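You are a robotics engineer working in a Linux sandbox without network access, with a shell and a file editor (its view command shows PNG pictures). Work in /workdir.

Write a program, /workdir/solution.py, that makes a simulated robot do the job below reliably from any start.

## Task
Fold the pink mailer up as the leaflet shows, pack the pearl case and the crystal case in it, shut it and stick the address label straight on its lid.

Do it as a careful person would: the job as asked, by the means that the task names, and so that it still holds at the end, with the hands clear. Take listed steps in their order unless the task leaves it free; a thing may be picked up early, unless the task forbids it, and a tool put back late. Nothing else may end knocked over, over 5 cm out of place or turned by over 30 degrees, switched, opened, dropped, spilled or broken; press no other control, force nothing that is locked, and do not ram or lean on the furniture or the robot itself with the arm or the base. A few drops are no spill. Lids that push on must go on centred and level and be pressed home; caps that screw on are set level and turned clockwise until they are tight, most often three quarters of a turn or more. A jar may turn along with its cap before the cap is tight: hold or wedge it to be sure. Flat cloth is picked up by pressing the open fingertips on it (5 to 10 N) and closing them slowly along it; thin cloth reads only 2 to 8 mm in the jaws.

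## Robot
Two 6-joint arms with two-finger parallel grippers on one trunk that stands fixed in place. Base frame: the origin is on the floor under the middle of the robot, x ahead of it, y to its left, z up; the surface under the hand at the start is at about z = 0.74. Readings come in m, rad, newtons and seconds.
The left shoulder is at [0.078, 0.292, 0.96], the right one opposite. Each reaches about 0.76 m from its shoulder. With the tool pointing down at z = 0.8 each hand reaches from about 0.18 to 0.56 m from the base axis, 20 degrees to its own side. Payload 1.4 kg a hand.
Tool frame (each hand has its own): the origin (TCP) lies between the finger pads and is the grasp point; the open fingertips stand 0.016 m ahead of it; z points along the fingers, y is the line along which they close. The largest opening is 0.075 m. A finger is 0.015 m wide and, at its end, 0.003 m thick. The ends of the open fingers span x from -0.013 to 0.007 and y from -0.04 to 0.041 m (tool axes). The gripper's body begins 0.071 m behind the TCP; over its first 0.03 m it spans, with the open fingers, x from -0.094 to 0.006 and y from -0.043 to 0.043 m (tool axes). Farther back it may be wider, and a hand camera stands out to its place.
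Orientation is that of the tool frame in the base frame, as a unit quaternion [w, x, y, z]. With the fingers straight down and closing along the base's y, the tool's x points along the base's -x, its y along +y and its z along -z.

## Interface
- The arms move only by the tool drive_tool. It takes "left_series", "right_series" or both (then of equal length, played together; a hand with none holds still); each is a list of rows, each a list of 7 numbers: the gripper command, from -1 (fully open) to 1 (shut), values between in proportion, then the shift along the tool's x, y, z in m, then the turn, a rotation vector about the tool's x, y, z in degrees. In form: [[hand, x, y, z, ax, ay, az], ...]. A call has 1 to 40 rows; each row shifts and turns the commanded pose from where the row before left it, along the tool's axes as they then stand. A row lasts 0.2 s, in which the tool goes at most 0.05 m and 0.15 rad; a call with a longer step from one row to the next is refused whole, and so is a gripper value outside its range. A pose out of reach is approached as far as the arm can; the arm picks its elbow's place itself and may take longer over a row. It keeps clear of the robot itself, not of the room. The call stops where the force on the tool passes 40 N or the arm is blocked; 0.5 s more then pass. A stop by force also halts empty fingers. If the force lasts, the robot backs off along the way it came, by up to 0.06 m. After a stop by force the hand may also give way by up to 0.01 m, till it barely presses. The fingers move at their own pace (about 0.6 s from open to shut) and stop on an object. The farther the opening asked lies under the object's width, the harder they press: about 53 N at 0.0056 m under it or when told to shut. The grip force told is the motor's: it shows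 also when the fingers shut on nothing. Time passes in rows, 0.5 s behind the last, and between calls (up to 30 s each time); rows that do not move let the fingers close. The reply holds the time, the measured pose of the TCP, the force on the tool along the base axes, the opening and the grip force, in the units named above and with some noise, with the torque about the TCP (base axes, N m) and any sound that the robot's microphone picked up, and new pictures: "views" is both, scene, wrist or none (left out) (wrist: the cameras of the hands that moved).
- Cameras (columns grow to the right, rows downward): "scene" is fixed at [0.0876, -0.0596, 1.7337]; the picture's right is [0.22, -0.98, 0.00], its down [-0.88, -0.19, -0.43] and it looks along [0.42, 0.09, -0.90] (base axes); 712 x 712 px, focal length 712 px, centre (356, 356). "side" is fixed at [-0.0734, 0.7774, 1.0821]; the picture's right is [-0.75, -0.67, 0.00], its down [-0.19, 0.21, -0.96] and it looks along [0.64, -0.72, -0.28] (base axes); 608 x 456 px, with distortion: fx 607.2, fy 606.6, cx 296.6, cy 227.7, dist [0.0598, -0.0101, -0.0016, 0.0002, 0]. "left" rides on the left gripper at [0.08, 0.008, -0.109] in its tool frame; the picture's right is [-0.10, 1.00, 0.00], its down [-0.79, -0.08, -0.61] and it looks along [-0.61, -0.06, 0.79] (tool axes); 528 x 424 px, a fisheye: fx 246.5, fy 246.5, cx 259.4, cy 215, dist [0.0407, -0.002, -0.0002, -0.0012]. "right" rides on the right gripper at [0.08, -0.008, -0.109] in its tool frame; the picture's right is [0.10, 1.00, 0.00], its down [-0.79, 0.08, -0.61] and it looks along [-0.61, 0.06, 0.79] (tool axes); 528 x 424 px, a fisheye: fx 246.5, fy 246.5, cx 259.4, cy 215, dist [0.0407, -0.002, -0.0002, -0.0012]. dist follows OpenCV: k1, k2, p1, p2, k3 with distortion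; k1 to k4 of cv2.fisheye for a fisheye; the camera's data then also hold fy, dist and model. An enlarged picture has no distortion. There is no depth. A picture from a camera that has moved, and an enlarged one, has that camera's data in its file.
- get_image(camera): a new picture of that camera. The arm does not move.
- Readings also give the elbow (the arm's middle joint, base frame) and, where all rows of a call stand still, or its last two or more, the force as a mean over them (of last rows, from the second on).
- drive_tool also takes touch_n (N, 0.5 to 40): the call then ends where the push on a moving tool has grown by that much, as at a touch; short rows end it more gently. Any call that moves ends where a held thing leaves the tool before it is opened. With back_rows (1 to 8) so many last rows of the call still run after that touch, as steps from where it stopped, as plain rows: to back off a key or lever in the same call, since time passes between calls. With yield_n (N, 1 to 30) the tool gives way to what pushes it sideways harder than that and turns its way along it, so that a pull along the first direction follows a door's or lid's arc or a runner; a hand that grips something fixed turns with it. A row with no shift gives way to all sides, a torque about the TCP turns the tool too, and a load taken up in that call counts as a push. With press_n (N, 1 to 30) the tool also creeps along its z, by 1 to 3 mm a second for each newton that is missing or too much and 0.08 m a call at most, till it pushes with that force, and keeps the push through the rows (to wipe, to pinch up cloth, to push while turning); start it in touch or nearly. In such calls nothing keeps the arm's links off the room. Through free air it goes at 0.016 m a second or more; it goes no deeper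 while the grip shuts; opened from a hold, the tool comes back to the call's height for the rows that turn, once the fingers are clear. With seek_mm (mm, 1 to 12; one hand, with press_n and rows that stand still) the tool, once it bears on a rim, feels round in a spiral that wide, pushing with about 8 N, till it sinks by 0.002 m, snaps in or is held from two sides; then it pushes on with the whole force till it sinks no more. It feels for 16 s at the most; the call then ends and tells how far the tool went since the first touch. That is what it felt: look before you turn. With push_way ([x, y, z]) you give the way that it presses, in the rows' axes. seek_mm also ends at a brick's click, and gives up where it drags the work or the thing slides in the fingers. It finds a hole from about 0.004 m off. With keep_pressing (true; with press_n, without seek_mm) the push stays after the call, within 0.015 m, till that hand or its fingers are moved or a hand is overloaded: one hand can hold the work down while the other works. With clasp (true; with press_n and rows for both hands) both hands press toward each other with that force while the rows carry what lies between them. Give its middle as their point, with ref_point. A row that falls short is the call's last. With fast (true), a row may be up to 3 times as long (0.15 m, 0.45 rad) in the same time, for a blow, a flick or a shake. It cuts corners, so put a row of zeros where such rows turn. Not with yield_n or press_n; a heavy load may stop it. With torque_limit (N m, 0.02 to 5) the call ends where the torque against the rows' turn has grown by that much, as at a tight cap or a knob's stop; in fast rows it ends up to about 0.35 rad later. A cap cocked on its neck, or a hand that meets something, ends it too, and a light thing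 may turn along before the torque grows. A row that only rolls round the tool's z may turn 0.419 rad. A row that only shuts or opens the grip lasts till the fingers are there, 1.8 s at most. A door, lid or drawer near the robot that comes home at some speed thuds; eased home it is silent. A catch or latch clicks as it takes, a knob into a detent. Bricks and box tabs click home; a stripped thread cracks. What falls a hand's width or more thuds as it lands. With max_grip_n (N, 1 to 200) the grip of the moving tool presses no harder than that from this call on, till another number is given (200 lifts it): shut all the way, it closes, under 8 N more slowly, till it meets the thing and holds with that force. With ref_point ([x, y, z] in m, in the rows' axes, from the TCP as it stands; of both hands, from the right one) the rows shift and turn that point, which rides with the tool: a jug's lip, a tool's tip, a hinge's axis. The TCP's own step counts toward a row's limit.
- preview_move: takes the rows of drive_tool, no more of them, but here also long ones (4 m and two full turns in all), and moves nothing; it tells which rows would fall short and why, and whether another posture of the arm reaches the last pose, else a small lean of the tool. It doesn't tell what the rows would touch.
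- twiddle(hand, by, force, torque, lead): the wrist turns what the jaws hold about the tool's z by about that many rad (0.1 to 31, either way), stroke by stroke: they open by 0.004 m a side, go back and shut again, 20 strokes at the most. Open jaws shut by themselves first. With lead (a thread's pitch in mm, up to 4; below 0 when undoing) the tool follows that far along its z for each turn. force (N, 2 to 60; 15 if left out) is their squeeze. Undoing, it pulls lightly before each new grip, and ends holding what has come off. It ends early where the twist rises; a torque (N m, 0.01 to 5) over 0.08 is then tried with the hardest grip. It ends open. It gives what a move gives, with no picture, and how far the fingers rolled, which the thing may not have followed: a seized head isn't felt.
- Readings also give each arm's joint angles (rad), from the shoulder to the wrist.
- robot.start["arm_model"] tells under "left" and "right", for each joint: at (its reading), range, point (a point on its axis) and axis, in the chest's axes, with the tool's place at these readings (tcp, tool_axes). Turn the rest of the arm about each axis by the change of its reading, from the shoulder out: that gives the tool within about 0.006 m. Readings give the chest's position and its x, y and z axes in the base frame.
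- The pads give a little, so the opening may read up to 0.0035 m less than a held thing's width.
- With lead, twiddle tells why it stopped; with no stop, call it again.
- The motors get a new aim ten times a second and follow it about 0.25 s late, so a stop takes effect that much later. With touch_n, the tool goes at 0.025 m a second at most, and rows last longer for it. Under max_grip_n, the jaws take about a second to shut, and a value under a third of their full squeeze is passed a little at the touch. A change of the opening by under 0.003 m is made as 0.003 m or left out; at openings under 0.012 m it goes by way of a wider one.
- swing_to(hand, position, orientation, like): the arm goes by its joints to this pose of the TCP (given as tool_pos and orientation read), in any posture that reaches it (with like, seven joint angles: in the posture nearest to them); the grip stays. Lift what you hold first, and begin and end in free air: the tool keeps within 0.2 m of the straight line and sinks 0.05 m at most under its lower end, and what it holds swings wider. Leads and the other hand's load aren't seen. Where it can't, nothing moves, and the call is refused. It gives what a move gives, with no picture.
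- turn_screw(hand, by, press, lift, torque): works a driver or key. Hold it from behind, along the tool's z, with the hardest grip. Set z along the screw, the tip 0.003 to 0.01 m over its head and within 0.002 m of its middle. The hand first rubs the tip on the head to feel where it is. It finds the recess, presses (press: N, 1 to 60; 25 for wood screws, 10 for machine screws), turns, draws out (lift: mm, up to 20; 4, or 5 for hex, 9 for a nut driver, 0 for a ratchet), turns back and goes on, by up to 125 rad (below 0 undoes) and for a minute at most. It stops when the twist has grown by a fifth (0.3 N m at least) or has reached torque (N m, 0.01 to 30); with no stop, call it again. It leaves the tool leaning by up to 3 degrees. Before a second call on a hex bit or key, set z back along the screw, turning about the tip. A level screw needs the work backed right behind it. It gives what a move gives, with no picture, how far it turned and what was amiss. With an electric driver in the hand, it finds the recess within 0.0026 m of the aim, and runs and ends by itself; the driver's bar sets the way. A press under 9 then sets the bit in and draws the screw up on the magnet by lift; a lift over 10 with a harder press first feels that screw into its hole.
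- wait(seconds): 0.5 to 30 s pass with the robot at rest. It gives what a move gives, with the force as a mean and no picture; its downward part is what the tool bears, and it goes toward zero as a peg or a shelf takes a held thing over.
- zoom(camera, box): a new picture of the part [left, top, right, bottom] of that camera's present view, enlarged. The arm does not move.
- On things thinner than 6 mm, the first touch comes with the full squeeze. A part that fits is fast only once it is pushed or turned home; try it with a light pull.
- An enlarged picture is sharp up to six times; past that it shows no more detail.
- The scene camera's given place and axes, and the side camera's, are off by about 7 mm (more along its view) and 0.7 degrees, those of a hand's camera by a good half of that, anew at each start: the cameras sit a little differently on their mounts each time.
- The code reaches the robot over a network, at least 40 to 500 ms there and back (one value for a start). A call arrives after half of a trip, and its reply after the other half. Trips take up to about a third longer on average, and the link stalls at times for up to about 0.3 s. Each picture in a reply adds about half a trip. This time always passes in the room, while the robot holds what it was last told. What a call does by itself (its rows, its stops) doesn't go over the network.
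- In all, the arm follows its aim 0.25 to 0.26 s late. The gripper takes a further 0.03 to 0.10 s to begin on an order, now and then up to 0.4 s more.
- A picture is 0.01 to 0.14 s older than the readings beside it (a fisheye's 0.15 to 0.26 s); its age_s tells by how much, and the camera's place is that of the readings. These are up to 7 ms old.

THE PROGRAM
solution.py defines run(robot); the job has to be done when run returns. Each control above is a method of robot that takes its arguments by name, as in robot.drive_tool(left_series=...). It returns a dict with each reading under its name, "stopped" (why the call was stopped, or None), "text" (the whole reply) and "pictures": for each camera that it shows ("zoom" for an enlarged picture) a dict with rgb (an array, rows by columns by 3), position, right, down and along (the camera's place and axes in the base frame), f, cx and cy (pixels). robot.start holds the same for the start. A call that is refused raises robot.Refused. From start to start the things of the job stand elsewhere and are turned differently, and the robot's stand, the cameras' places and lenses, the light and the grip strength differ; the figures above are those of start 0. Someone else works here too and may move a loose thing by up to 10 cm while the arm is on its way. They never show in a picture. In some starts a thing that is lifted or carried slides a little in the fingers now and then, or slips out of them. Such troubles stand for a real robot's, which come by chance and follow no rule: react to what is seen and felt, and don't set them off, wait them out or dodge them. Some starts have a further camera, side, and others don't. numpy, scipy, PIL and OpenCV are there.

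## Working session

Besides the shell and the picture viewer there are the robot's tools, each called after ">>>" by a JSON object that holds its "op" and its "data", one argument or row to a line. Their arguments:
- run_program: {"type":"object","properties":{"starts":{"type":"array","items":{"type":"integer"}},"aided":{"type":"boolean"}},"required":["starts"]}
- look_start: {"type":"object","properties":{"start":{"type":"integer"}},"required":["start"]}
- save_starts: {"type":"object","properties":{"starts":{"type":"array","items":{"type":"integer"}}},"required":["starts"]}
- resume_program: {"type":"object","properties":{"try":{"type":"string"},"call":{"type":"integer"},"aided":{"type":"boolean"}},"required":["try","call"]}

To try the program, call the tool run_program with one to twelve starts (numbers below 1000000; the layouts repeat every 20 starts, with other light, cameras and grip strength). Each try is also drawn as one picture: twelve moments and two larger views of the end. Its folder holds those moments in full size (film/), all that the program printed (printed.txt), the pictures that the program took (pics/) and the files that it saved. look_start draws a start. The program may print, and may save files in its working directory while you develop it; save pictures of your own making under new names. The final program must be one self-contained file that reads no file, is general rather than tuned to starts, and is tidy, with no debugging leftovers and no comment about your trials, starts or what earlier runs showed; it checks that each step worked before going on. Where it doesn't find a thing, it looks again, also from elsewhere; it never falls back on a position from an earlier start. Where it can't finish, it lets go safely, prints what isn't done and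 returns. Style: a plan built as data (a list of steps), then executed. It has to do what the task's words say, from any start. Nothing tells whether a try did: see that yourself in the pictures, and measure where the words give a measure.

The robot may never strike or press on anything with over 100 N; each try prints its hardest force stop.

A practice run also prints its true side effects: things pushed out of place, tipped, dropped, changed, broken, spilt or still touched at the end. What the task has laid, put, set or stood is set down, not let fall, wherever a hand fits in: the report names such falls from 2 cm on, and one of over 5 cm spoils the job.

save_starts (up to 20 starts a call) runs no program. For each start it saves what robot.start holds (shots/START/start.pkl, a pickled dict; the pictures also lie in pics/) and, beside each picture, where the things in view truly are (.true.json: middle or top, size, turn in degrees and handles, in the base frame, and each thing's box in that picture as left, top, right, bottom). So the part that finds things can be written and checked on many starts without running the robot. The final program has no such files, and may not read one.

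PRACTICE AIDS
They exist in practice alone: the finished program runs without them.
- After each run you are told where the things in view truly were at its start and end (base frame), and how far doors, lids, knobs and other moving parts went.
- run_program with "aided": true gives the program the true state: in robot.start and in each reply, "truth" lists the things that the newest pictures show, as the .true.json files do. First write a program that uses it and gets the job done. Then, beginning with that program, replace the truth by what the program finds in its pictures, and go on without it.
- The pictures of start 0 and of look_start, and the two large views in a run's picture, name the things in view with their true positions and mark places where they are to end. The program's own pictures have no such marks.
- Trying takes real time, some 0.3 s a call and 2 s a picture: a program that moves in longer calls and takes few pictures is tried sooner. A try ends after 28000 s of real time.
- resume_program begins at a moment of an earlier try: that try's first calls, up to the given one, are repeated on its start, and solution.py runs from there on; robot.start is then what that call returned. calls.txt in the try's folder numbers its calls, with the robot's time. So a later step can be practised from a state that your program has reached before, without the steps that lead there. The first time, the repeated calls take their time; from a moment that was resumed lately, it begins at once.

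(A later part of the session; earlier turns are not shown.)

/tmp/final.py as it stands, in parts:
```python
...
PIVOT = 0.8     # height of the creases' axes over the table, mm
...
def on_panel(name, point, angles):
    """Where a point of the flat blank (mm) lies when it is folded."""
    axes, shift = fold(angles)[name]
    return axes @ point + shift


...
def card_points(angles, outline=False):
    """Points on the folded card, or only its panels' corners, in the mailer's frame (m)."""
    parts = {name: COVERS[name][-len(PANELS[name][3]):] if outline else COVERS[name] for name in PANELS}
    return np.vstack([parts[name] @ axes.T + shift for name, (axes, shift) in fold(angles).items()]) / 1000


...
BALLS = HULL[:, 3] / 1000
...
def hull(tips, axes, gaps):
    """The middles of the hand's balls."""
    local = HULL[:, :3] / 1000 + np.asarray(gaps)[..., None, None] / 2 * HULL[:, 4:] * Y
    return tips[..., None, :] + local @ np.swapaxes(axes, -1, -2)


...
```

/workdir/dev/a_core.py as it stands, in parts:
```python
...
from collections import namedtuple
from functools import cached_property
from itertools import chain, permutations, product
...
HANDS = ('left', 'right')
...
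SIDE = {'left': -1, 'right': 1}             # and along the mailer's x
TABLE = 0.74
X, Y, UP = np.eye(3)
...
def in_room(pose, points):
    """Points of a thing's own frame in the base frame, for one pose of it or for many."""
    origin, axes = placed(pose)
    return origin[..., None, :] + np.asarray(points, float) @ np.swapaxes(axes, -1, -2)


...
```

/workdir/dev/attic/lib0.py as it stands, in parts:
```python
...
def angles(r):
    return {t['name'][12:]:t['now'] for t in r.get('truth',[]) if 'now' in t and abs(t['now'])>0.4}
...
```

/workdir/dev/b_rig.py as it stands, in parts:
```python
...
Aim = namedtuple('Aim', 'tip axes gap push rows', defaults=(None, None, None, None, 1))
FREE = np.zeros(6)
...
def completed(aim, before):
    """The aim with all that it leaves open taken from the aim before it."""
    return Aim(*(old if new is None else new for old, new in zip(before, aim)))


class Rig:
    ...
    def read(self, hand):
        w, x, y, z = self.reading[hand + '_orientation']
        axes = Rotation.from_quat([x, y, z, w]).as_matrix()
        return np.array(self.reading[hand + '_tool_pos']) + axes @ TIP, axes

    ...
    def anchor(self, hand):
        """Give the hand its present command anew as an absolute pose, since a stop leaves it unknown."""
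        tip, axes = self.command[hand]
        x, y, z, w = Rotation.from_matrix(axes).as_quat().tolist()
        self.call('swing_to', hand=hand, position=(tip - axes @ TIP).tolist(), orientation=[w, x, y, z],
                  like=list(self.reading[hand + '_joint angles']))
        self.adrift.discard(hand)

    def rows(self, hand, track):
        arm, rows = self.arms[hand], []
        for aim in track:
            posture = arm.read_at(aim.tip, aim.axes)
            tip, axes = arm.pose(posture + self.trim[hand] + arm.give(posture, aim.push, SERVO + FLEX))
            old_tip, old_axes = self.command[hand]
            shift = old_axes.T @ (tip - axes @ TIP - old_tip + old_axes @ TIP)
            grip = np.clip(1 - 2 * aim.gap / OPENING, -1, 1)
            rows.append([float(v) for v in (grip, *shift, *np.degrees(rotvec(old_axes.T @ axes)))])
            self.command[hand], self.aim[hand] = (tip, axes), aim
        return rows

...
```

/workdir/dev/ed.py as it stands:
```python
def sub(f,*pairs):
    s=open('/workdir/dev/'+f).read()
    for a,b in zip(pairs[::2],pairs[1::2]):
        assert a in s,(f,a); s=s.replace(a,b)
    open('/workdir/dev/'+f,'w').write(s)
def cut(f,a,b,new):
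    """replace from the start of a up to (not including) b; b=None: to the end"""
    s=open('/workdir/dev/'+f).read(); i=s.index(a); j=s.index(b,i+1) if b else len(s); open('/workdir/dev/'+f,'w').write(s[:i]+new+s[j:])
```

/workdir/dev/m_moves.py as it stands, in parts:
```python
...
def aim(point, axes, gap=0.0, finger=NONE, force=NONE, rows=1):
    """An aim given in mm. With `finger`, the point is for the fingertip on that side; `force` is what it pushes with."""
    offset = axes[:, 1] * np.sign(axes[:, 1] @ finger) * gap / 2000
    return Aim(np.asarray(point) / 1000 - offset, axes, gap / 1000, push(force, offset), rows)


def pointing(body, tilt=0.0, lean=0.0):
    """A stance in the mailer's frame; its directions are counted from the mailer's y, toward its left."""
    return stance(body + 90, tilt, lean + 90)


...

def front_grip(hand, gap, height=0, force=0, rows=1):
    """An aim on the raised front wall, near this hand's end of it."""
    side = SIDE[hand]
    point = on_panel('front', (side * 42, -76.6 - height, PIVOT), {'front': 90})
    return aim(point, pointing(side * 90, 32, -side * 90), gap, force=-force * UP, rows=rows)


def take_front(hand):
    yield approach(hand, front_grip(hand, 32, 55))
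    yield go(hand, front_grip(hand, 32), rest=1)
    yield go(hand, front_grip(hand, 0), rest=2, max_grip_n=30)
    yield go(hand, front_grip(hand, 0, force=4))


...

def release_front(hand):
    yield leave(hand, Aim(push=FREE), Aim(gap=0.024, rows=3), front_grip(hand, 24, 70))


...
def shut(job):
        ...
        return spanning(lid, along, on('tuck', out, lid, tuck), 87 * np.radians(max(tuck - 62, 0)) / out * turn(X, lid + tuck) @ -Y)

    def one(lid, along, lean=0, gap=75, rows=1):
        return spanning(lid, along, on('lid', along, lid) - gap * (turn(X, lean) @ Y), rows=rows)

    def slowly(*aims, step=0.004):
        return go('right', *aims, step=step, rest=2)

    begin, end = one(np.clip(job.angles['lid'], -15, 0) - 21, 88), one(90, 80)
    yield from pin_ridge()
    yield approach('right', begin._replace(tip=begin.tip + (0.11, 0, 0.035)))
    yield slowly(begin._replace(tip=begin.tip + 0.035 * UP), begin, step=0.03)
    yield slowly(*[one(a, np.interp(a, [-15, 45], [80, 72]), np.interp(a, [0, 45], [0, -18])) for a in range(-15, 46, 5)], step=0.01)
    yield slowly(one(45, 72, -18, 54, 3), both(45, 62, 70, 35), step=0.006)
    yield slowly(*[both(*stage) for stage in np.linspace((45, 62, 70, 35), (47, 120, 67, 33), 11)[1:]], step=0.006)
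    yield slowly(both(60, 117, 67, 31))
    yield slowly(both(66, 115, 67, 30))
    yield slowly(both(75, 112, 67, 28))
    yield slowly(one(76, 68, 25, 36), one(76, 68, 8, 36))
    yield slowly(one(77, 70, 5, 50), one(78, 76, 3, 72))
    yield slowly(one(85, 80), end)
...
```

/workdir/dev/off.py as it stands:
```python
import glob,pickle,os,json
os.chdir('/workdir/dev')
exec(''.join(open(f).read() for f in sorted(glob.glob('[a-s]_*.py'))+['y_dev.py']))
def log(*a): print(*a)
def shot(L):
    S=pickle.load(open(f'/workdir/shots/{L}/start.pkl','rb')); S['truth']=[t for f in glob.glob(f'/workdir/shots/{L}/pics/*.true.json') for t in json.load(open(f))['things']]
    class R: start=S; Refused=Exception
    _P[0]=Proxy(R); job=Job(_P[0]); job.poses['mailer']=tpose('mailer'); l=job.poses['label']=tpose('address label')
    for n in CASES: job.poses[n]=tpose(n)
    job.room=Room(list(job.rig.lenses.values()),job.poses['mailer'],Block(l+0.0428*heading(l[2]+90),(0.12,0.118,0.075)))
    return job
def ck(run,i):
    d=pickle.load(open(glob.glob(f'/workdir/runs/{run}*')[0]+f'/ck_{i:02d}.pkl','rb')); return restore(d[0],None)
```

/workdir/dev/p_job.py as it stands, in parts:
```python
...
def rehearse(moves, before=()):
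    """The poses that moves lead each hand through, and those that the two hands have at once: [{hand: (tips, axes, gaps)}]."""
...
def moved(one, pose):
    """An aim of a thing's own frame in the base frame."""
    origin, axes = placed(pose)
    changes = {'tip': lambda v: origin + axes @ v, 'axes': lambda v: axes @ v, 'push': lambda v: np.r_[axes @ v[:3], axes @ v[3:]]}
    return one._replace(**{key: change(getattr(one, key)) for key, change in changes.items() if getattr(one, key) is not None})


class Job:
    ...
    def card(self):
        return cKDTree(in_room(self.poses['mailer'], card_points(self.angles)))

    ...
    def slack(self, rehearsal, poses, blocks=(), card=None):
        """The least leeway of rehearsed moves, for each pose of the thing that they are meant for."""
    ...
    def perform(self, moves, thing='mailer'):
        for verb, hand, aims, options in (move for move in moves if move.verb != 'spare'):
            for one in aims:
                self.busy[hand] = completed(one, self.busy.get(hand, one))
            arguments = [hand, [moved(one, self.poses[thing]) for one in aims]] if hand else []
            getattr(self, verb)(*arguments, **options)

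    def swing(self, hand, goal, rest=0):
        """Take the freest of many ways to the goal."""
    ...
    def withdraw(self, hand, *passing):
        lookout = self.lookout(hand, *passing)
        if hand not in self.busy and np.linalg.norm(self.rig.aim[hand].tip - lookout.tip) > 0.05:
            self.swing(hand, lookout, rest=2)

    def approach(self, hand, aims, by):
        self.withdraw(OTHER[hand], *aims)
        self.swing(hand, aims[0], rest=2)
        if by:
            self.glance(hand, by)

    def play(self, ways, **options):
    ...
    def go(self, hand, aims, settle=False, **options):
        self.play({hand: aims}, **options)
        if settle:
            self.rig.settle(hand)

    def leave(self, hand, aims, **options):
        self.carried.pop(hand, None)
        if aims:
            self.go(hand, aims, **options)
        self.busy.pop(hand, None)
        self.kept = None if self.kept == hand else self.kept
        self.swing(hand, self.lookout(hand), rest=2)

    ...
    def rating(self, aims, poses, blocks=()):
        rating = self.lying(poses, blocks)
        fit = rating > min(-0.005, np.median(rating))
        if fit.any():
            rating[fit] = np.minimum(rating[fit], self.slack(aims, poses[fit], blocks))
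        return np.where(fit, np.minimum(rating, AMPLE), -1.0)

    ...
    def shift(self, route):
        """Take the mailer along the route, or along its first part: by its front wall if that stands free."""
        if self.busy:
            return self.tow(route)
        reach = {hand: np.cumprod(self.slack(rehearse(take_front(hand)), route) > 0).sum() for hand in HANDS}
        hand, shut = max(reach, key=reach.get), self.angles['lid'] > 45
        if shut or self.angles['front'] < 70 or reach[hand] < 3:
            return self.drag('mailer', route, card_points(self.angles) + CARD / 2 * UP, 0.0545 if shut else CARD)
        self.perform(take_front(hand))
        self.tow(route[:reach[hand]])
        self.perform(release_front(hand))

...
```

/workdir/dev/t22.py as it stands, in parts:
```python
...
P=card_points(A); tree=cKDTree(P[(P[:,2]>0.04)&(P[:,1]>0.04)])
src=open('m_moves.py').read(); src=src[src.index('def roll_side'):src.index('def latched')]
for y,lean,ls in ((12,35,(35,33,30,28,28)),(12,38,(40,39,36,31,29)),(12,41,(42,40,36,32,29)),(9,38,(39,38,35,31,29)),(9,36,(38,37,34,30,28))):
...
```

View /workdir/runs/130_start112/film.png

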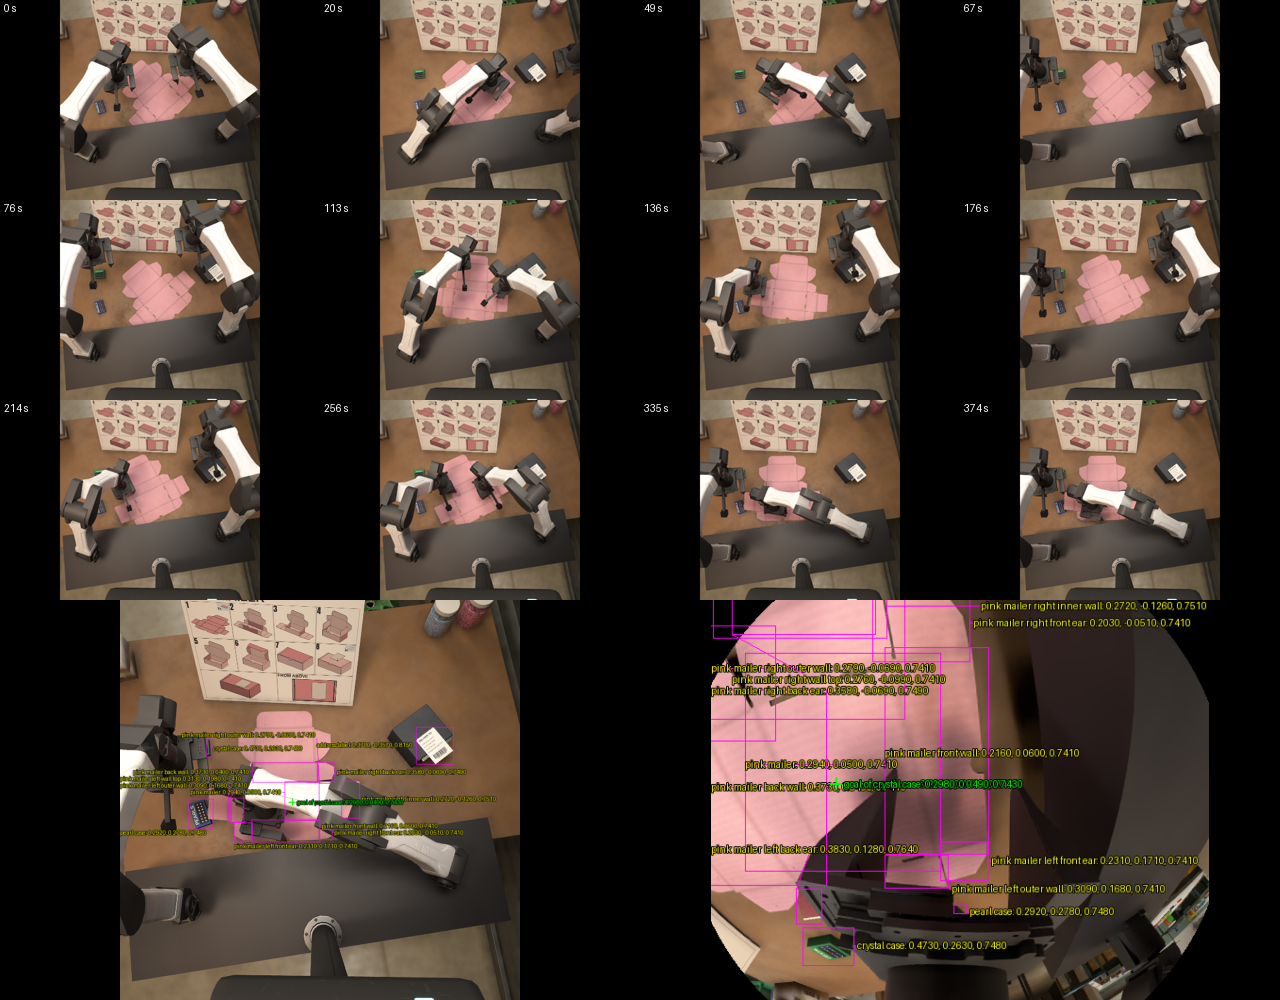

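```bash
cd /workdir/dev; ./fin /tmp/fin.py >/dev/null; cat /tmp/fin.py - > /workdir/solution.py <<'E'

def run(robot):
    print(robot.start['text'][-900:])
    print({k:v for k,v in robot.start.items() if k.startswith('right')})
    for rows in ([[0,0,0,-0.02,0,0,0]]*3,):
        r=robot.drive_tool(right_series=rows); print(r['text'][-300:], r['right_tool_pos'], r['right_joint angles'])
    try:
        r=robot.swing_to(hand='right',position=[0.40,-0.2,0.95],orientation=[0,0,1,0]); print(r['text'][-300:], r['right_tool_pos'], r['right_joint angles'])
    except robot.Refused as e: print('refused',e)
E
sed -n 95,200p a_core.py
```

```text
        points = np.array(model['point'])[used] + chest
        axes = unit(np.array(model['axis'])[used])
        tool = orthonormal(np.array(model['tool_axes']).T)
        tcp = np.array(model['tcp']) + chest
        self.foot = np.r_[points[0, :2], points[1, 2]]
        wrist = points[5] + axes[5] * ((points[4] - points[5]) @ axes[5])
        self.lengths = np.linalg.norm(np.diff([self.foot, *points[1:4], wrist], axis=0), axis=1)
        self.hand = tool.T @ (tcp + tool @ TIP - wrist)
        self.home = self.posture(tcp + tool @ TIP, tool)
        across = heading(np.degrees(self.home[0]) + 90)
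        pitch = -np.sign(axes[1:4] @ across)
        slopes = np.diag([np.sign(axes[0, 2]), 0, 0, 0, 0, np.sign(axes[5] @ tool[:, 2])])
        slopes[1:4, 1:4] = np.tril(np.ones((3, 3))) * pitch
        tilted = turn(axes[4], 1.0) @ tool
        slopes[4, 4] = np.sign(self.posture(wrist + tilted @ self.hand, tilted)[4] - self.home[4])
        self.to_joints = np.linalg.inv(slopes)
        self.at = np.array(model['at'])[used]
        self.range = np.array(model['range'])[used]
        self.tune(np.zeros(6), np.zeros(2))
        self.shift = np.zeros(3)            # what is left of the error at the place where the hand now works
        self.stated = self.mount = None     # the hand camera's place and axes in the tool frame: as given, as found

    def tune(self, offsets, lean):
        """Take the joints' readings to be off by so much, and the shoulder to lean so far about x and y."""
        neutral = self.posture(NEUTRAL * [1, np.sign(self.foot[1]), 1], DOWN)
        tips, axes = self.pose(neutral + np.outer([0, 1], offsets))
        read, true = tips - axes @ TIP
        self.offsets, self.lean, self.shoulder = offsets, rot([lean[0], lean[1] + PITCH, 0]), self.foot + SLUMP + read - true

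    def chain(self, posture):
        """Shoulder, elbow, wrist joint, wrist centre, fingertip, and the tool's axes."""
        g = np.asarray(posture, float)
        c, s = np.cos(g)[..., None], np.sin(g)[..., None]
        out = np.concatenate([c[..., 0, :], s[..., 0, :], 0 * c[..., 0, :]], -1)
        across = np.cross(UP, out)
        points = [self.foot + self.lengths[0] * out]
        for i in (1, 2, 3):
            along = c[..., i, :] * out + s[..., i, :] * UP
            points.append(points[-1] + self.lengths[i] * along)
        z = c[..., 4, :] * along + s[..., 4, :] * across
        x0 = s[..., 3, :] * out - c[..., 3, :] * UP
        x = c[..., 5, :] * x0 + s[..., 5, :] * np.cross(z, x0)
        axes = np.stack([x, np.cross(z, x), z], -1)
        return points + [points[-1] + axes @ self.hand], axes

    def pose(self, posture):
        points, axes = self.chain(posture)
        return points[-1], axes

    def posture(self, tip, axes):
        """The posture for a fingertip pose; NaN where the arm is too short."""
        wrist = tip - axes @ self.hand - self.foot
        out = unit(wrist * [1, 1, 0])
        z = axes[..., 2]
        slope = np.arctan2(z[..., 2], (z * out).sum(-1))
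        tilt = np.arcsin(np.clip((z * np.cross(UP, out)).sum(-1), -1, 1))
        x0 = np.sin(slope)[..., None] * out - np.cos(slope)[..., None] * UP
        roll = np.arctan2((axes[..., 0] * np.cross(z, x0)).sum(-1), (axes[..., 0] * x0).sum(-1))
        r0, upper, fore, link = self.lengths
        r = (wrist * out).sum(-1) - r0 - link * np.cos(slope)
        h = wrist[..., 2] - link * np.sin(slope)
        d = np.hypot(r, h)
        with np.errstate(invalid='ignore'):
            first = np.arctan2(h, r) + np.arccos((upper ** 2 + d ** 2 - fore ** 2) / (2 * upper * d))
            second = np.arctan2(h, r) - np.arccos((fore ** 2 + d ** 2 - upper ** 2) / (2 * fore * d))
        return np.stack([np.arctan2(out[..., 1], out[..., 0]), first, second, slope, tilt, roll], -1)

    def margin(self, posture):
        """How far (rad) the joints are from their ends and the elbow from straight; negative if out of reach."""
        joints = self.at + (posture - self.home) @ self.to_joints.T
        room = np.minimum(joints - self.range[:, 0], self.range[:, 1] - joints)
        bend = posture[..., 1] - posture[..., 2] - 0.25
        return np.nan_to_num(np.minimum(room.min(-1), bend), nan=-1.0)

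    def error(self, posture):
        """How far the true posture is from the one read: the offsets, and the sag under the hand's weight."""
        points, axes = self.chain(posture)
        centre = points[-1] + axes @ [-0.01, 0, -0.11]
        out = unit((points[0] - self.foot) * [1, 1, 0])
        pitch = np.cumsum([-give * ((centre - points[i]) * out).sum(-1) for i, give in enumerate(GIVE[:3])], 0)
        side = GIVE[3] * np.cross(centre - points[3], -UP) * np.cross(unit(points[3] - points[2]), np.cross(UP, out))
        return self.offsets + np.stack([0 * pitch[0], *pitch, side.sum(-1), 0 * pitch[0]], -1)

    def pose_at(self, posture):
        """The true fingertip pose when this posture is read."""
        tip, axes = self.pose(posture + self.error(posture))
        return self.shoulder + self.shift + (tip - self.foot) @ self.lean.T, self.lean @ axes

    def read_at(self, tip, axes):
        """The posture that is read at this true fingertip pose."""
        posture = self.posture(self.foot + (tip - self.shift - self.shoulder) @ self.lean, self.lean.T @ axes)
        return posture - self.error(posture - self.error(posture))

    def give(self, posture, push, softness):
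        """How far the posture gives when the fingertip pushes with this force and torque."""
        (tip, axes), (tips, turned) = self.pose(posture), self.pose(posture + 1e-5 * np.eye(6))
        slopes = np.c_[tips - tip, rotvec(turned @ axes.T)] / 1e-5
        to_posture = np.linalg.inv(self.to_joints)
        return to_posture @ (softness * (to_posture.T @ slopes @ push))

    def arc(self, begin, end, step=0.09):
        """Fingertip poses on the way between two poses when all joints turn evenly."""
        begin, end = self.read_at(*begin), self.read_at(*end)
        count = int(np.nan_to_num(np.abs(end - begin).max()) / step) + 1
        return self.pose_at(begin + np.linspace(0, 1, count + 1)[1:, None] * (end - begin))
```

>>> {"op": "resume_program", "data": {
  "try": "130_start112",
  "call": 178
}}

```text
start 112: the program ran to its end; ended at 345 s after 2 calls; force stops 0; side effects: none; picture: runs/132_start112/film.png
truly, at the start (base frame, m): pink mailer middle [0.276, -0.058, 0.741], turned -56.0 degrees; pearl case middle [0.292, 0.278, 0.748], turned 12.0 degrees; pink mailer inside top [0.279, -0.055, 0.742], turned -56.0 degrees; crystal case middle [0.473, 0.263, 0.748], turned -92.0 degrees; address label middle [0.37, -0.357, 0.815], turned -61.0 degrees; pink mailer left lid wing middle [0.349, 0.116, 0.741], turned to 0.0 degrees (shut 90.0, open 0.0); pink mailer left back ear middle [0.277, 0.079, 0.741], turned to 0.0 degrees (shut 90.0, open 0.0); pink mailer left outer wall middle [0.208, 0.041, 0.741], turned to -0.0 degrees (shut 90.0, open 0.0); pink mailer lid middle [0.406, 0.031, 0.741], turned to -0.0 degrees (shut 90.0, open 0.0); pink mailer left wall top middle [0.191, 0.066, 0.741], turned to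 0.0 degrees (shut 90.0, open 0.0); pink mailer back wall middle [0.341, -0.013, 0.741], turned to -0.0 degrees (shut 90.0, open 0.0); pink mailer left inner wall middle [0.175, 0.091, 0.741], turned to 0.0 degrees (shut 90.0, open 0.0); pink mailer tuck flap middle [0.468, 0.073, 0.741], turned to -0.0 degrees (shut 90.0, open 0.0); pink mailer right outer wall middle [0.343, -0.156, 0.741], turned to -0.0 degrees (shut 90.0, open 0.0); pink mailer right front ear middle [0.274, -0.194, 0.741], turned to -0.0 degrees (shut 90.0, open 0.0); pink mailer right wall top middle [0.36, -0.181, 0.741], turned to 0.0 degrees (shut 90.0, open 0.0)
truly, at the end (base frame, m): pink mailer middle [0.294, 0.05, 0.741], turned -97.0 degrees; pearl case middle [0.292, 0.278, 0.748], turned 12.0 degrees; pink mailer inside top [0.298, 0.049, 0.743], turned -97.0 degrees; crystal case middle [0.473, 0.263, 0.748], turned -92.0 degrees; address label middle [0.37, -0.357, 0.815], turned -61.0 degrees; pink mailer left inner wall middle [0.316, 0.226, 0.751], turned to 21.5 degrees (shut 90.0, open 0.0); pink mailer left wall top middle [0.313, 0.198, 0.741], turned to 0.6 degrees (shut 90.0, open 0.0); label feeder middle [0.408, -0.336, 0.777], turned -61.0 degrees; pink mailer left outer wall middle [0.309, 0.168, 0.741], turned to 0.0 degrees (shut 90.0, open 0.0); pink mailer left back ear middle [0.383, 0.128, 0.764], turned to 92.7 degrees (shut 90.0, open 0.0); pink mailer left front ear middle [0.231, 0.171, 0.741], turned to 0.2 degrees (shut 90.0, open 0.0); pink mailer right back ear middle [0.358, -0.069, 0.749], turned to 20.3 degrees (shut 90.0, open 0.0); pink mailer right inner wall middle [0.272, -0.126, 0.751], turned to 21.9 degrees (shut 90.0, open 0.0); pink mailer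 right lid wing middle [0.439, -0.071, 0.741], turned to 0.4 degrees (shut 90.0, open 0.0); pink mailer right wall top middle [0.276, -0.099, 0.741], turned to -0.5 degrees (shut 90.0, open 0.0); pink mailer right outer wall middle [0.279, -0.069, 0.741], turned to 0.1 degrees (shut 90.0, open 0.0)
truly, parts that move: pink mailer left lid wing turns from 90 (shut) to 0 (open) degrees: 0 at the start, 0 to 0.3 on the way, 0.3 at the end; pink mailer left back ear turns from 90 (shut) to 0 (open) degrees: 0 at the start, 0 to 157.1 on the way, 92.7 at the end; pink mailer left outer wall turns from 90 (shut) to 0 (open) degrees: -0 at the start, -0.2 to 0.2 on the way, 0 at the end; pink mailer lid turns from 90 (shut) to 0 (open) degrees: -0 at the start, -0 to 0.1 on the way, 0 at the end; pink mailer left wall top turns from 90 (shut) to 0 (open) degrees: 0 at the start, 0 to 9 on the way, 0.6 at the end; pink mailer back wall turns from 90 (shut) to 0 (open) degrees: -0 at the start, -0.1 to 0.1 on the way, -0 at the end; pink mailer left inner wall turns from 90 (shut) to 0 (open) degrees: 0 at the start, -0.3 to 44.4 on the way, 21.5 at the end; pink mailer tuck flap turns from 90 (shut) to 0 (open) degrees: -0 at the start, -0 to 0.3 on the way, 0.3 at the end
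948]
left_orientation: [0.039, 0.003, 0.999, -0.004]
left_ft_force: [1.1, -0.4, 0.6]
left_wrist_torque: [-0.01, 0.0, 0.01]
left_finger_gap: 0.0748
left_grasp_force: 0.0
left_joint angles: [0.188, 0.065, 0.0, 1.874, 1.122, 1.58, 0.183]
left_elbow: [0.0971, 0.2931, 1.2229]
right_tool_pos: [0.2135, 0.0623, 0.8015]
right_orientation: [-0.091, -0.56, 0.82, 0.08]
right_ft_force: [0.2, -0.6, 0.1]
right_wrist_torque: [-0.02, 0.01, 0.0]
right_finger_gap: 0.0496
right_grasp_force: 0.1
right_joint angles: [1.087, 0.876, 0.0, 1.323, 1.031, 1.344, -0.12]
right_elbow: [0.163, -0.1029, 1.129]
right hand out of reach, approached as far as the arm can: row 5 (row 5: the arm would meet the other arm; short by 0.013 m and 0.0 rad)
right joints allow a turn about the tool's z of: [2.269, -0.698]
chest position: [0.0, -0.0, 0.96]
chest axes: [[1.0, 0.0, 0.0], [0.0, 1.0, 0.0], [0.0, 0.0, 1.0]]
stops so far: 1
{'right_tool_pos': [0.2135, 0.0623, 0.8015], 'right_orientation': [-0.091, -0.56, 0.82, 0.08], 'right_ft_force': [0.2, -0.6, 0.1], 'right_wrist_torque': [-0.02, 0.01, 0.0], 'right_finger_gap': 0.0496, 'right_grasp_force': 0.1, 'right_joint angles': [1.087, 0.876, 0.0, 1.323, 1.031, 1.344, -0.12], 'right_elbow': [0.163, -0.1029, 1.129], 'right hand out of reach, approached as far as the arm can': 'row 5 (row 5: the arm would meet the other arm; short by 0.013 m and 0.0 rad)', "right joints allow a turn about the tool's z of": [2.269, -0.698]}
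 of reach, approached as far as the arm can: row 1 (row 1: the arm would meet the other arm; short by 0.02 m and 0.0 rad)
right joints allow a turn about the tool's z of: [2.269, -0.698]
chest position: [0.0, -0.0, 0.96]
chest axes: [[1.0, 0.0, 0.0], [0.0, 1.0, 0.0], [0.0, 0.0, 1.0]]
stops so far: 1 [0.2143, 0.0624, 0.8014] [1.086, 0.876, 0.0, 1.321, 1.031, 1.344, -0.12]
t_torque: [0.01, 0.01, 0.01]
right_finger_gap: 0.0377
right_grasp_force: 0.0
right_joint angles: [0.257, 0.492, 0.0, 1.33, 1.314, 1.573, 0.257]
right_elbow: [0.2, -0.2632, 1.1929]
chest position: [0.0, -0.0, 0.96]
chest axes: [[1.0, -0.0001, 0.0], [0.0001, 1.0, 0.0], [0.0, 0.0, 1.0]]
stops so far: 1 [0.4011, -0.1992, 0.9491] [0.257, 0.492, 0.0, 1.33, 1.314, 1.573, 0.257]
```

```bash
cd /workdir/dev; python3 - <<'E'
import sys; sys.path.insert(0,'/workdir/dev')
from ed import *
sub('b_rig.py',"""    def rows(self, hand, track):""","""    def leap(self, hand, goal):
        \"\"\"Let the robot find its own way to a goal in free air.\"\"\"
        self.rows(hand, [completed(goal._replace(push=FREE), self.aim[hand])])
        self.anchor(hand)

    def rows(self, hand, track):""")
sub('p_job.py',"""> 0.05:
            self.swing(hand, lookout, rest=2)
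""","""> 0.05:
            try:
                self.swing(hand, lookout, rest=2)
            except Trouble:
                if self.tries < 2 or hand in self.carried:
                    raise
                self.rig.leap(hand, lookout)
""")
sub('m_moves.py','''def front_grip(hand, gap, height=0, force=0, rows=1):
    """An aim on the raised front wall, near this hand's end of it."""
    side = SIDE[hand]
    point = on_panel('front', (side * 42, -76.6 - height, PIVOT), {'front': 90})
    return aim(point, pointing(side * 90, 32, -side * 90), gap, force=-force * UP, rows=rows)


def take_front(hand):
    yield approach(hand, front_grip(hand, 32, 55))
    yield go(hand, front_grip(hand, 32), rest=1)
    yield go(hand, front_grip(hand, 0), rest=2, max_grip_n=30)
    yield go(hand, front_grip(hand, 0, force=4))
''','''def front_grip(hand, gap, height=0, force=0, rows=1, ducking=False):
    """An aim on the raised front wall, near this hand's end of it. A ducking hand comes from the side, under the lid."""
    side = SIDE[hand]
    along, height, gap, tilt = (52 + 1.5 * height, 0.5 * height + 3, min(gap, 18), 48) if ducking else (42, height, gap, 32)
    point = on_panel('front', (side * along, -76.6 - height, PIVOT), {'front': 90})
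    return aim(point, pointing(side * 90, tilt, -side * 90), gap, force=-force * UP, rows=rows)


def take_front(hand, ducking=False):
    at = partial(front_grip, hand, ducking=ducking)
    yield approach(hand, at(32, 55))
    yield go(hand, at(32), rest=1)
    yield go(hand, at(0), rest=2, max_grip_n=30)
    yield go(hand, at(0, force=4))
''')
sub('m_moves.py','''def release_front(hand):
    yield leave(hand, Aim(push=FREE), Aim(gap=0.024, rows=3), front_grip(hand, 24, 70))''','''def release_front(hand, ducking=False):
    clear = front_grip(hand, 24, 70, ducking=ducking)
    yield leave(hand, Aim(push=FREE), Aim(gap=clear.gap, rows=3), clear)''')
sub('p_job.py',"""        reach = {hand: np.cumprod(self.slack(rehearse(take_front(hand)), route) > 0).sum() for hand in HANDS}
        hand, shut = max(reach, key=reach.get), self.angles['lid'] > 45
""","""        ducking, shut = self.angles['lid'] > 12, self.angles['lid'] > 60
        reach = {hand: np.cumprod(self.slack(rehearse(take_front(hand, ducking)), route) > 0).sum() for hand in HANDS}
        hand = max(reach, key=reach.get)
""")
sub('p_job.py',"self.perform(take_front(hand))","self.perform(take_front(hand, ducking))")
sub('p_job.py',"self.perform(release_front(hand))","self.perform(release_front(hand, ducking))")
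sub('m_moves.py',"""    begin, end = one(np.clip(job.angles['lid'], -15, 0) - 21, 88), one(90, 80)""","""    first = np.clip(job.angles['lid'], -15, 40) - 21
    begin, end = one(first, 88, np.interp(first, [0, 45], [0, -18])), one(90, 80)""")
sub('m_moves.py',"for a in range(-15, 46, 5)], step=0.01)","for a in range(-15, 46, 5) if a > first], step=0.01)")
E
grep -n "^from functools" a_core.py; sed -i 's/^from functools import cached_property$/from functools import cached_property, partial/' a_core.py
cat > t47.py <<'E'
exec(open('off.py').read())
job=ck('131_start119',20); job.angles=job.angles|{'lid':38,'tuck':72}
for lid in (25,38,50):
    job.angles['lid']=lid; card=cKDTree(in_room(np.zeros(3),card_points(job.angles)))
    hi=cKDTree(card.data[card.data[:,2]>TABLE+0.06]); side=cKDTree(card.data[(np.abs(card.data[:,0])>0.084)&(card.data[:,2]<TABLE+0.06)&(card.data[:,1]>-0.05)])
    for duck in (False,True):
        out=[]
        for h in (55,35,15,0):
            a=moved(front_grip('left',32,h,ducking=duck),np.zeros(3)); b=hull(a.tip,a.axes,a.gap)
            out.append([int(1000*(t.query(b)[0]-BALLS).min()) for t in (hi,side)]+[int(1000*((b[:,2]-BALLS).min()-TABLE))])
        print(lid,duck,out)
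job.angles['lid']=38
for pose in ([0.37,-0.03,-70],[0.36,0,-110],[0.39,-0.03,-70]):
    P=np.array([pose],float); print(pose,[job.slack(rehearse(take_front(h,True)),P).round(3) for h in HANDS],job.rating(rehearse(shut(job)),P))
print(job.poses['mailer'],job.rating(rehearse(shut(job)),job.poses['mailer'][None]))
E
python3 t47.py
```

```text
4:from functools import cached_property
25 False [[-6, 44, 77], [0, 32, 57], [-8, 22, 37], [-8, 12, 22]]
25 True [[53, 40, 52], [22, 10, 42], [-4, -2, 32], [-12, -4, 24]]
38 False [[-4, 44, 77], [-10, 32, 57], [-3, 22, 37], [-11, 12, 22]]
38 True [[54, 40, 52], [28, 10, 42], [5, -2, 32], [0, -4, 24]]
50 False [[-5, 44, 77], [-6, 32, 57], [-4, 22, 37], [-12, 12, 22]]
50 True [[52, 40, 52], [24, 10, 42], [0, -2, 32], [-4, -4, 24]]
[0.37, -0.03, -70] [array([0.026]), array([-0.014])] [0.014]
[0.36, 0, -110] [array([0.037]), array([0.016])] [0.014]
[0.39, -0.03, -70] [array([0.046]), array([-0.018])] [0.0056]
[  0.3529  -0.0159 -91.8289] [0.014]
```

```bash
cd /workdir/dev && ./snap m && ./fin && python -c "import ast;ast.parse(open('/workdir/solution.py').read());print('ok')" && wc /workdir/solution.py && grep -n "log" /workdir/solution.py | head
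```

```text
final 126628 2483 lines
ok
  2483  16270 126628 /workdir/solution.py
799:        self.look = np.stack([np.log(self.light + 12), 4 * self.red, 6 * self.yellow], -1)
1246:        bare = cv2.morphologyEx(bare, cv2.MORPH_OPEN, disc(0.005))
1250:        top = cv2.morphologyEx((parts == parts[blank > 0][0]).astype(np.uint8), cv2.MORPH_CLOSE, disc(0.045)) > 0
```

```bash
cd /workdir/dev && ./bld && timeout 100 ./dry 6 2>&1 | tail -8; ./fin; python -m pyflakes /workdir/solution.py 2>&1 | head
```

```text
built 134584
6 2:32,-2,-90r14 2:33,0,-90r14 4:31,0,-90r14 8:33,0,-90r14 13:37,-4,-90r14 Sc P414,1,35,00005r 23:37,0,-90r14 49s ok
final 126628 2483 lines
python3.13: No module named pyflakes
```

>>> {"op": "run_program", "data": {
  "starts": [120,121,122,123,124,125,126,127,128,129]
}}

```text
start 120: the program ran to its end; ended at 1394 s after 702 calls; force stops 0; side effects: none; picture: runs/133_start120/film.png
truly, at the start (base frame, m): pink mailer middle [0.447, 0.032, 0.741], turned -81.0 degrees; pearl case middle [0.569, 0.256, 0.748], turned 124.0 degrees; pink mailer inside top [0.451, 0.033, 0.742], turned -81.0 degrees; crystal case middle [0.394, 0.397, 0.748], turned -64.0 degrees; address label middle [0.505, -0.27, 0.815], turned -115.0 degrees; pink mailer right front ear middle [0.386, -0.09, 0.741], turned to -0.0 degrees (shut 90.0, open 0.0); pink mailer front wall middle [0.368, 0.02, 0.741], turned to 0.0 degrees (shut 90.0, open 0.0); pink mailer right outer wall middle [0.465, -0.086, 0.741], turned to -0.0 degrees (shut 90.0, open 0.0); pink mailer right wall top middle [0.469, -0.116, 0.741], turned to 0.0 degrees (shut 90.0, open 0.0); pink mailer right inner wall middle [0.474, -0.145, 0.741], turned to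 0.0 degrees (shut 90.0, open 0.0); pink mailer right back ear middle [0.541, -0.067, 0.741], turned to 0.0 degrees (shut 90.0, open 0.0); pink mailer left front ear middle [0.353, 0.131, 0.741], turned to -0.0 degrees (shut 90.0, open 0.0); pink mailer back wall middle [0.525, 0.044, 0.741], turned to -0.0 degrees (shut 90.0, open 0.0); label feeder middle [0.544, -0.288, 0.777], turned -115.0 degrees; pink mailer left outer wall middle [0.429, 0.15, 0.741], turned to -0.0 degrees (shut 90.0, open 0.0); pink mailer right lid wing middle [0.619, -0.045, 0.741], turned to 0.0 degrees (shut 90.0, open 0.0)
truly, at the end (base frame, m): pink mailer middle [0.338, 0.002, 0.741], turned -91.0 degrees; pink mailer inside top [0.342, 0.002, 0.742], turned -91.0 degrees; address label middle [0.339, -0.018, 0.795], turned -91.0 degrees; pink mailer left wall top middle [0.339, 0.092, 0.796], turned to 87.9 degrees (shut 90.0, open 0.0); label feeder middle [0.544, -0.288, 0.777], turned -115.0 degrees; pink mailer right wall top middle [0.336, -0.087, 0.796], turned to 82.7 degrees (shut 90.0, open 0.0); pink mailer left outer wall middle [0.34, 0.094, 0.769], turned to 89.5 degrees (shut 90.0, open 0.0); pink mailer left front ear middle [0.31, 0.092, 0.767], turned to 89.5 degrees (shut 90.0, open 0.0); pink mailer left lid wing middle [0.339, 0.084, 0.774], turned to 90.9 degrees (shut 90.0, open 0.0); pink mailer left inner wall middle [0.339, 0.088, 0.769], turned to 91.3 degrees (shut 90.0, open 0.0); pink mailer right outer wall middle [0.336, -0.09, 0.769], turned to 89.5 degrees (shut 90.0, open 0.0); pink mailer right inner wall middle [0.337, -0.084, 0.77], turned to 96.5 degrees (shut 90.0, open 0.0); pink mailer right lid wing middle [0.337, -0.08, 0.774], turned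 to 90.7 degrees (shut 90.0, open 0.0); pink mailer right front ear middle [0.307, -0.087, 0.767], turned to 89.5 degrees (shut 90.0, open 0.0); pink mailer lid middle [0.338, 0.002, 0.794], turned to 91.2 degrees (shut 90.0, open 0.0); pink mailer front wall middle [0.285, 0.003, 0.768], turned to 89.2 degrees (shut 90.0, open 0.0)
truly, parts that move: pink mailer right front ear turns from 90 (shut) to 0 (open) degrees: -0 at the start, -17.9 to 165 on the way, 89.5 at the end; pink mailer front wall turns from 90 (shut) to 0 (open) degrees: 0 at the start, 0 to 144 on the way, 89.2 at the end; pink mailer right outer wall turns from 90 (shut) to 0 (open) degrees: -0 at the start, -0.1 to 90.6 on the way, 89.5 at the end; pink mailer right wall top turns from 90 (shut) to 0 (open) degrees: 0 at the start, -1.8 to 84.6 on the way, 82.7 at the end; pink mailer right inner wall turns from 90 (shut) to 0 (open) degrees: 0 at the start, 0 to 137.5 on the way, 96.5 at the end; pink mailer right back ear turns from 90 (shut) to 0 (open) degrees: 0 at the start, 0 to 162.6 on the way, 89.5 at the end; pink mailer left front ear turns from 90 (shut) to 0 (open) degrees: -0 at the start, -17.9 to 163.9 on the way, 89.5 at the end; pink mailer back wall turns from 90 (shut) to 0 (open) degrees: -0 at the start, -0.2 to 91.4 on the way, 91.2 at the end
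The mailer is folded, packed, shut and labelled.

start 121: the program ran to its end; ended at 1400 s after 703 calls; force stops 0; side effects: none; picture: runs/133_start121/film.png
truly, at the start (base frame, m): pink mailer middle [0.361, -0.129, 0.741], turned -109.0 degrees; pearl case middle [0.492, 0.115, 0.748], turned -180.0 degrees; pink mailer inside top [0.365, -0.13, 0.742], turned -109.0 degrees; crystal case middle [0.619, 0.053, 0.748], turned -18.0 degrees; address label middle [0.53, -0.431, 0.815], turned -93.0 degrees; pink mailer right outer wall middle [0.322, -0.242, 0.741], turned to -0.0 degrees (shut 90.0, open 0.0); pink mailer right wall top middle [0.312, -0.27, 0.741], turned to 0.0 degrees (shut 90.0, open 0.0); pink mailer right back ear middle [0.398, -0.26, 0.741], turned to 0.0 degrees (shut 90.0, open 0.0); pink mailer right front ear middle [0.25, -0.209, 0.741], turned to -0.0 degrees (shut 90.0, open 0.0); pink mailer right inner wall middle [0.302, -0.298, 0.741], turned to 0.0 degrees (shut 90.0, open 0.0); pink mailer back wall middle [0.436, -0.155, 0.741], turned to -0.0 degrees (shut 90.0, open 0.0); pink mailer front wall middle [0.286, -0.103, 0.741], turned to 0.0 degrees (shut 90.0, open 0.0); pink mailer right lid wing middle [0.477, -0.278, 0.741], turned to 0.0 degrees (shut 90.0, open 0.0); pink mailer lid middle [0.51, -0.181, 0.741], turned to -0.0 degrees (shut 90.0, open 0.0); pink mailer left outer wall middle [0.4, -0.016, 0.741], turned to -0.0 degrees (shut 90.0, open 0.0); pink mailer left back ear middle [0.471, -0.049, 0.741], turned to 0.0 degrees (shut 90.0, open 0.0)
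truly, at the end (base frame, m): pink mailer middle [0.329, 0.004, 0.741], turned -94.0 degrees; pink mailer inside top [0.333, 0.003, 0.742], turned -94.0 degrees; address label middle [0.329, -0.016, 0.795], turned -94.0 degrees; pink mailer left wall top middle [0.334, 0.093, 0.796], turned to 85.0 degrees (shut 90.0, open 0.0); pink mailer left outer wall middle [0.334, 0.096, 0.769], turned to 89.5 degrees (shut 90.0, open 0.0); pink mailer right wall top middle [0.323, -0.086, 0.796], turned to 82.7 degrees (shut 90.0, open 0.0); pink mailer left front ear middle [0.304, 0.095, 0.767], turned to 89.5 degrees (shut 90.0, open 0.0); pink mailer left lid wing middle [0.334, 0.086, 0.774], turned to 90.4 degrees (shut 90.0, open 0.0); pink mailer left inner wall middle [0.334, 0.09, 0.77], turned to 94.2 degrees (shut 90.0, open 0.0); pink mailer right outer wall middle [0.323, -0.088, 0.769], turned to 89.5 degrees (shut 90.0, open 0.0); pink mailer right lid wing middle [0.323, -0.078, 0.774], turned to 90.1 degrees (shut 90.0, open 0.0); pink mailer right inner wall middle [0.323, -0.082, 0.77], turned to 96.5 degrees (shut 90.0, open 0.0); pink mailer right front ear middle [0.293, -0.084, 0.767], turned to 89.5 degrees (shut 90.0, open 0.0); pink mailer lid middle [0.329, 0.004, 0.794], turned to 91.2 degrees (shut 90.0, open 0.0); label feeder middle [0.573, -0.433, 0.777], turned -93.0 degrees; pink mailer front wall middle [0.276, 0.007, 0.768], turned to 89.2 degrees (shut 90.0, open 0.0)
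truly, parts that move: pink mailer right outer wall turns from 90 (shut) to 0 (open) degrees: -0 at the start, -0.2 to 90.6 on the way, 89.5 at the end; pink mailer right wall top turns from 90 (shut) to 0 (open) degrees: 0 at the start, -0.3 to 84.6 on the way, 82.7 at the end; pink mailer right back ear turns from 90 (shut) to 0 (open) degrees: 0 at the start, 0 to 159.3 on the way, 89.5 at the end; pink mailer right front ear turns from 90 (shut) to 0 (open) degrees: -0 at the start, -24.3 to 163.6 on the way, 89.5 at the end; pink mailer right inner wall turns from 90 (shut) to 0 (open) degrees: 0 at the start, 0 to 140.9 on the way, 96.5 at the end; pink mailer back wall turns from 90 (shut) to 0 (open) degrees: -0 at the start, -0.1 to 91.4 on the way, 91.3 at the end; pink mailer front wall turns from 90 (shut) to 0 (open) degrees: 0 at the start, 0 to 146.1 on the way, 89.2 at the end; pink mailer right lid wing turns from 90 (shut) to 0 (open) degrees: 0 at the start, 0 to 153.8 on the way, 90.1 at the end
The mailer is folded, packed, shut and labelled.

start 122: the program ran to its end; ended at 1338 s after 686 calls; force stops 0; side effects: none; picture: runs/133_start122/film.png
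truly, at the start (base frame, m): pink mailer middle [0.278, -0.149, 0.741], turned -158.0 degrees; pearl case middle [0.35, 0.066, 0.748], turned -157.0 degrees; pink mailer inside top [0.279, -0.153, 0.742], turned -158.0 degrees; crystal case middle [0.565, 0.102, 0.748], turned -16.0 degrees; address label middle [0.141, -0.522, 0.815], turned -166.0 degrees; pink mailer tuck flap middle [0.366, -0.364, 0.741], turned to -0.0 degrees (shut 90.0, open 0.0); pink mailer front wall middle [0.248, -0.076, 0.741], turned to 0.0 degrees (shut 90.0, open 0.0); pink mailer lid middle [0.337, -0.295, 0.741], turned to -0.0 degrees (shut 90.0, open 0.0); pink mailer left front ear middle [0.352, -0.034, 0.741], turned to -0.0 degrees (shut 90.0, open 0.0); pink mailer right lid wing middle [0.243, -0.335, 0.741], turned to 0.0 degrees (shut 90.0, open 0.0); pink mailer left lid wing middle [0.432, -0.257, 0.741], turned to 0.0 degrees (shut 90.0, open 0.0); pink mailer left outer wall middle [0.388, -0.104, 0.741], turned to -0.0 degrees (shut 90.0, open 0.0); pink mailer back wall middle [0.308, -0.223, 0.741], turned to -0.0 degrees (shut 90.0, open 0.0); pink mailer right front ear middle [0.145, -0.119, 0.741], turned to -0.0 degrees (shut 90.0, open 0.0); pink mailer left wall top middle [0.416, -0.092, 0.741], turned to 0.0 degrees (shut 90.0, open 0.0); pink mailer right back ear middle [0.204, -0.263, 0.741], turned to 0.0 degrees (shut 90.0, open 0.0)
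truly, at the end (base frame, m): pink mailer middle [0.37, -0.001, 0.741], turned -90.0 degrees; pink mailer inside top [0.374, -0.001, 0.742], turned -90.0 degrees; address label middle [0.371, -0.024, 0.795], turned -91.0 degrees; pink mailer right wall top middle [0.37, -0.091, 0.796], turned to 83.8 degrees (shut 90.0, open 0.0); pink mailer left wall top middle [0.371, 0.088, 0.796], turned to 84.9 degrees (shut 90.0, open 0.0); pink mailer right outer wall middle [0.37, -0.093, 0.769], turned to 89.5 degrees (shut 90.0, open 0.0); pink mailer left front ear middle [0.341, 0.088, 0.767], turned to 89.8 degrees (shut 90.0, open 0.0); pink mailer right back ear middle [0.399, -0.09, 0.767], turned to 89.5 degrees (shut 90.0, open 0.0); pink mailer left outer wall middle [0.371, 0.091, 0.769], turned to 89.5 degrees (shut 90.0, open 0.0); pink mailer right lid wing middle [0.37, -0.083, 0.774], turned to 90.4 degrees (shut 90.0, open 0.0); pink mailer right inner wall middle [0.37, -0.087, 0.77], turned to 95.4 degrees (shut 90.0, open 0.0); pink mailer left lid wing middle [0.371, 0.081, 0.774], turned to 90.9 degrees (shut 90.0, open 0.0); pink mailer left inner wall middle [0.371, 0.085, 0.77], turned to 94.3 degrees (shut 90.0, open 0.0); pink mailer right front ear middle [0.34, -0.09, 0.767], turned to 89.5 degrees (shut 90.0, open 0.0); leaflet middle [0.64, -0.322, 0.873], turned -130.0 degrees; pink mailer lid middle [0.371, -0.001, 0.794], turned to 91.4 degrees (shut 90.0, open 0.0)
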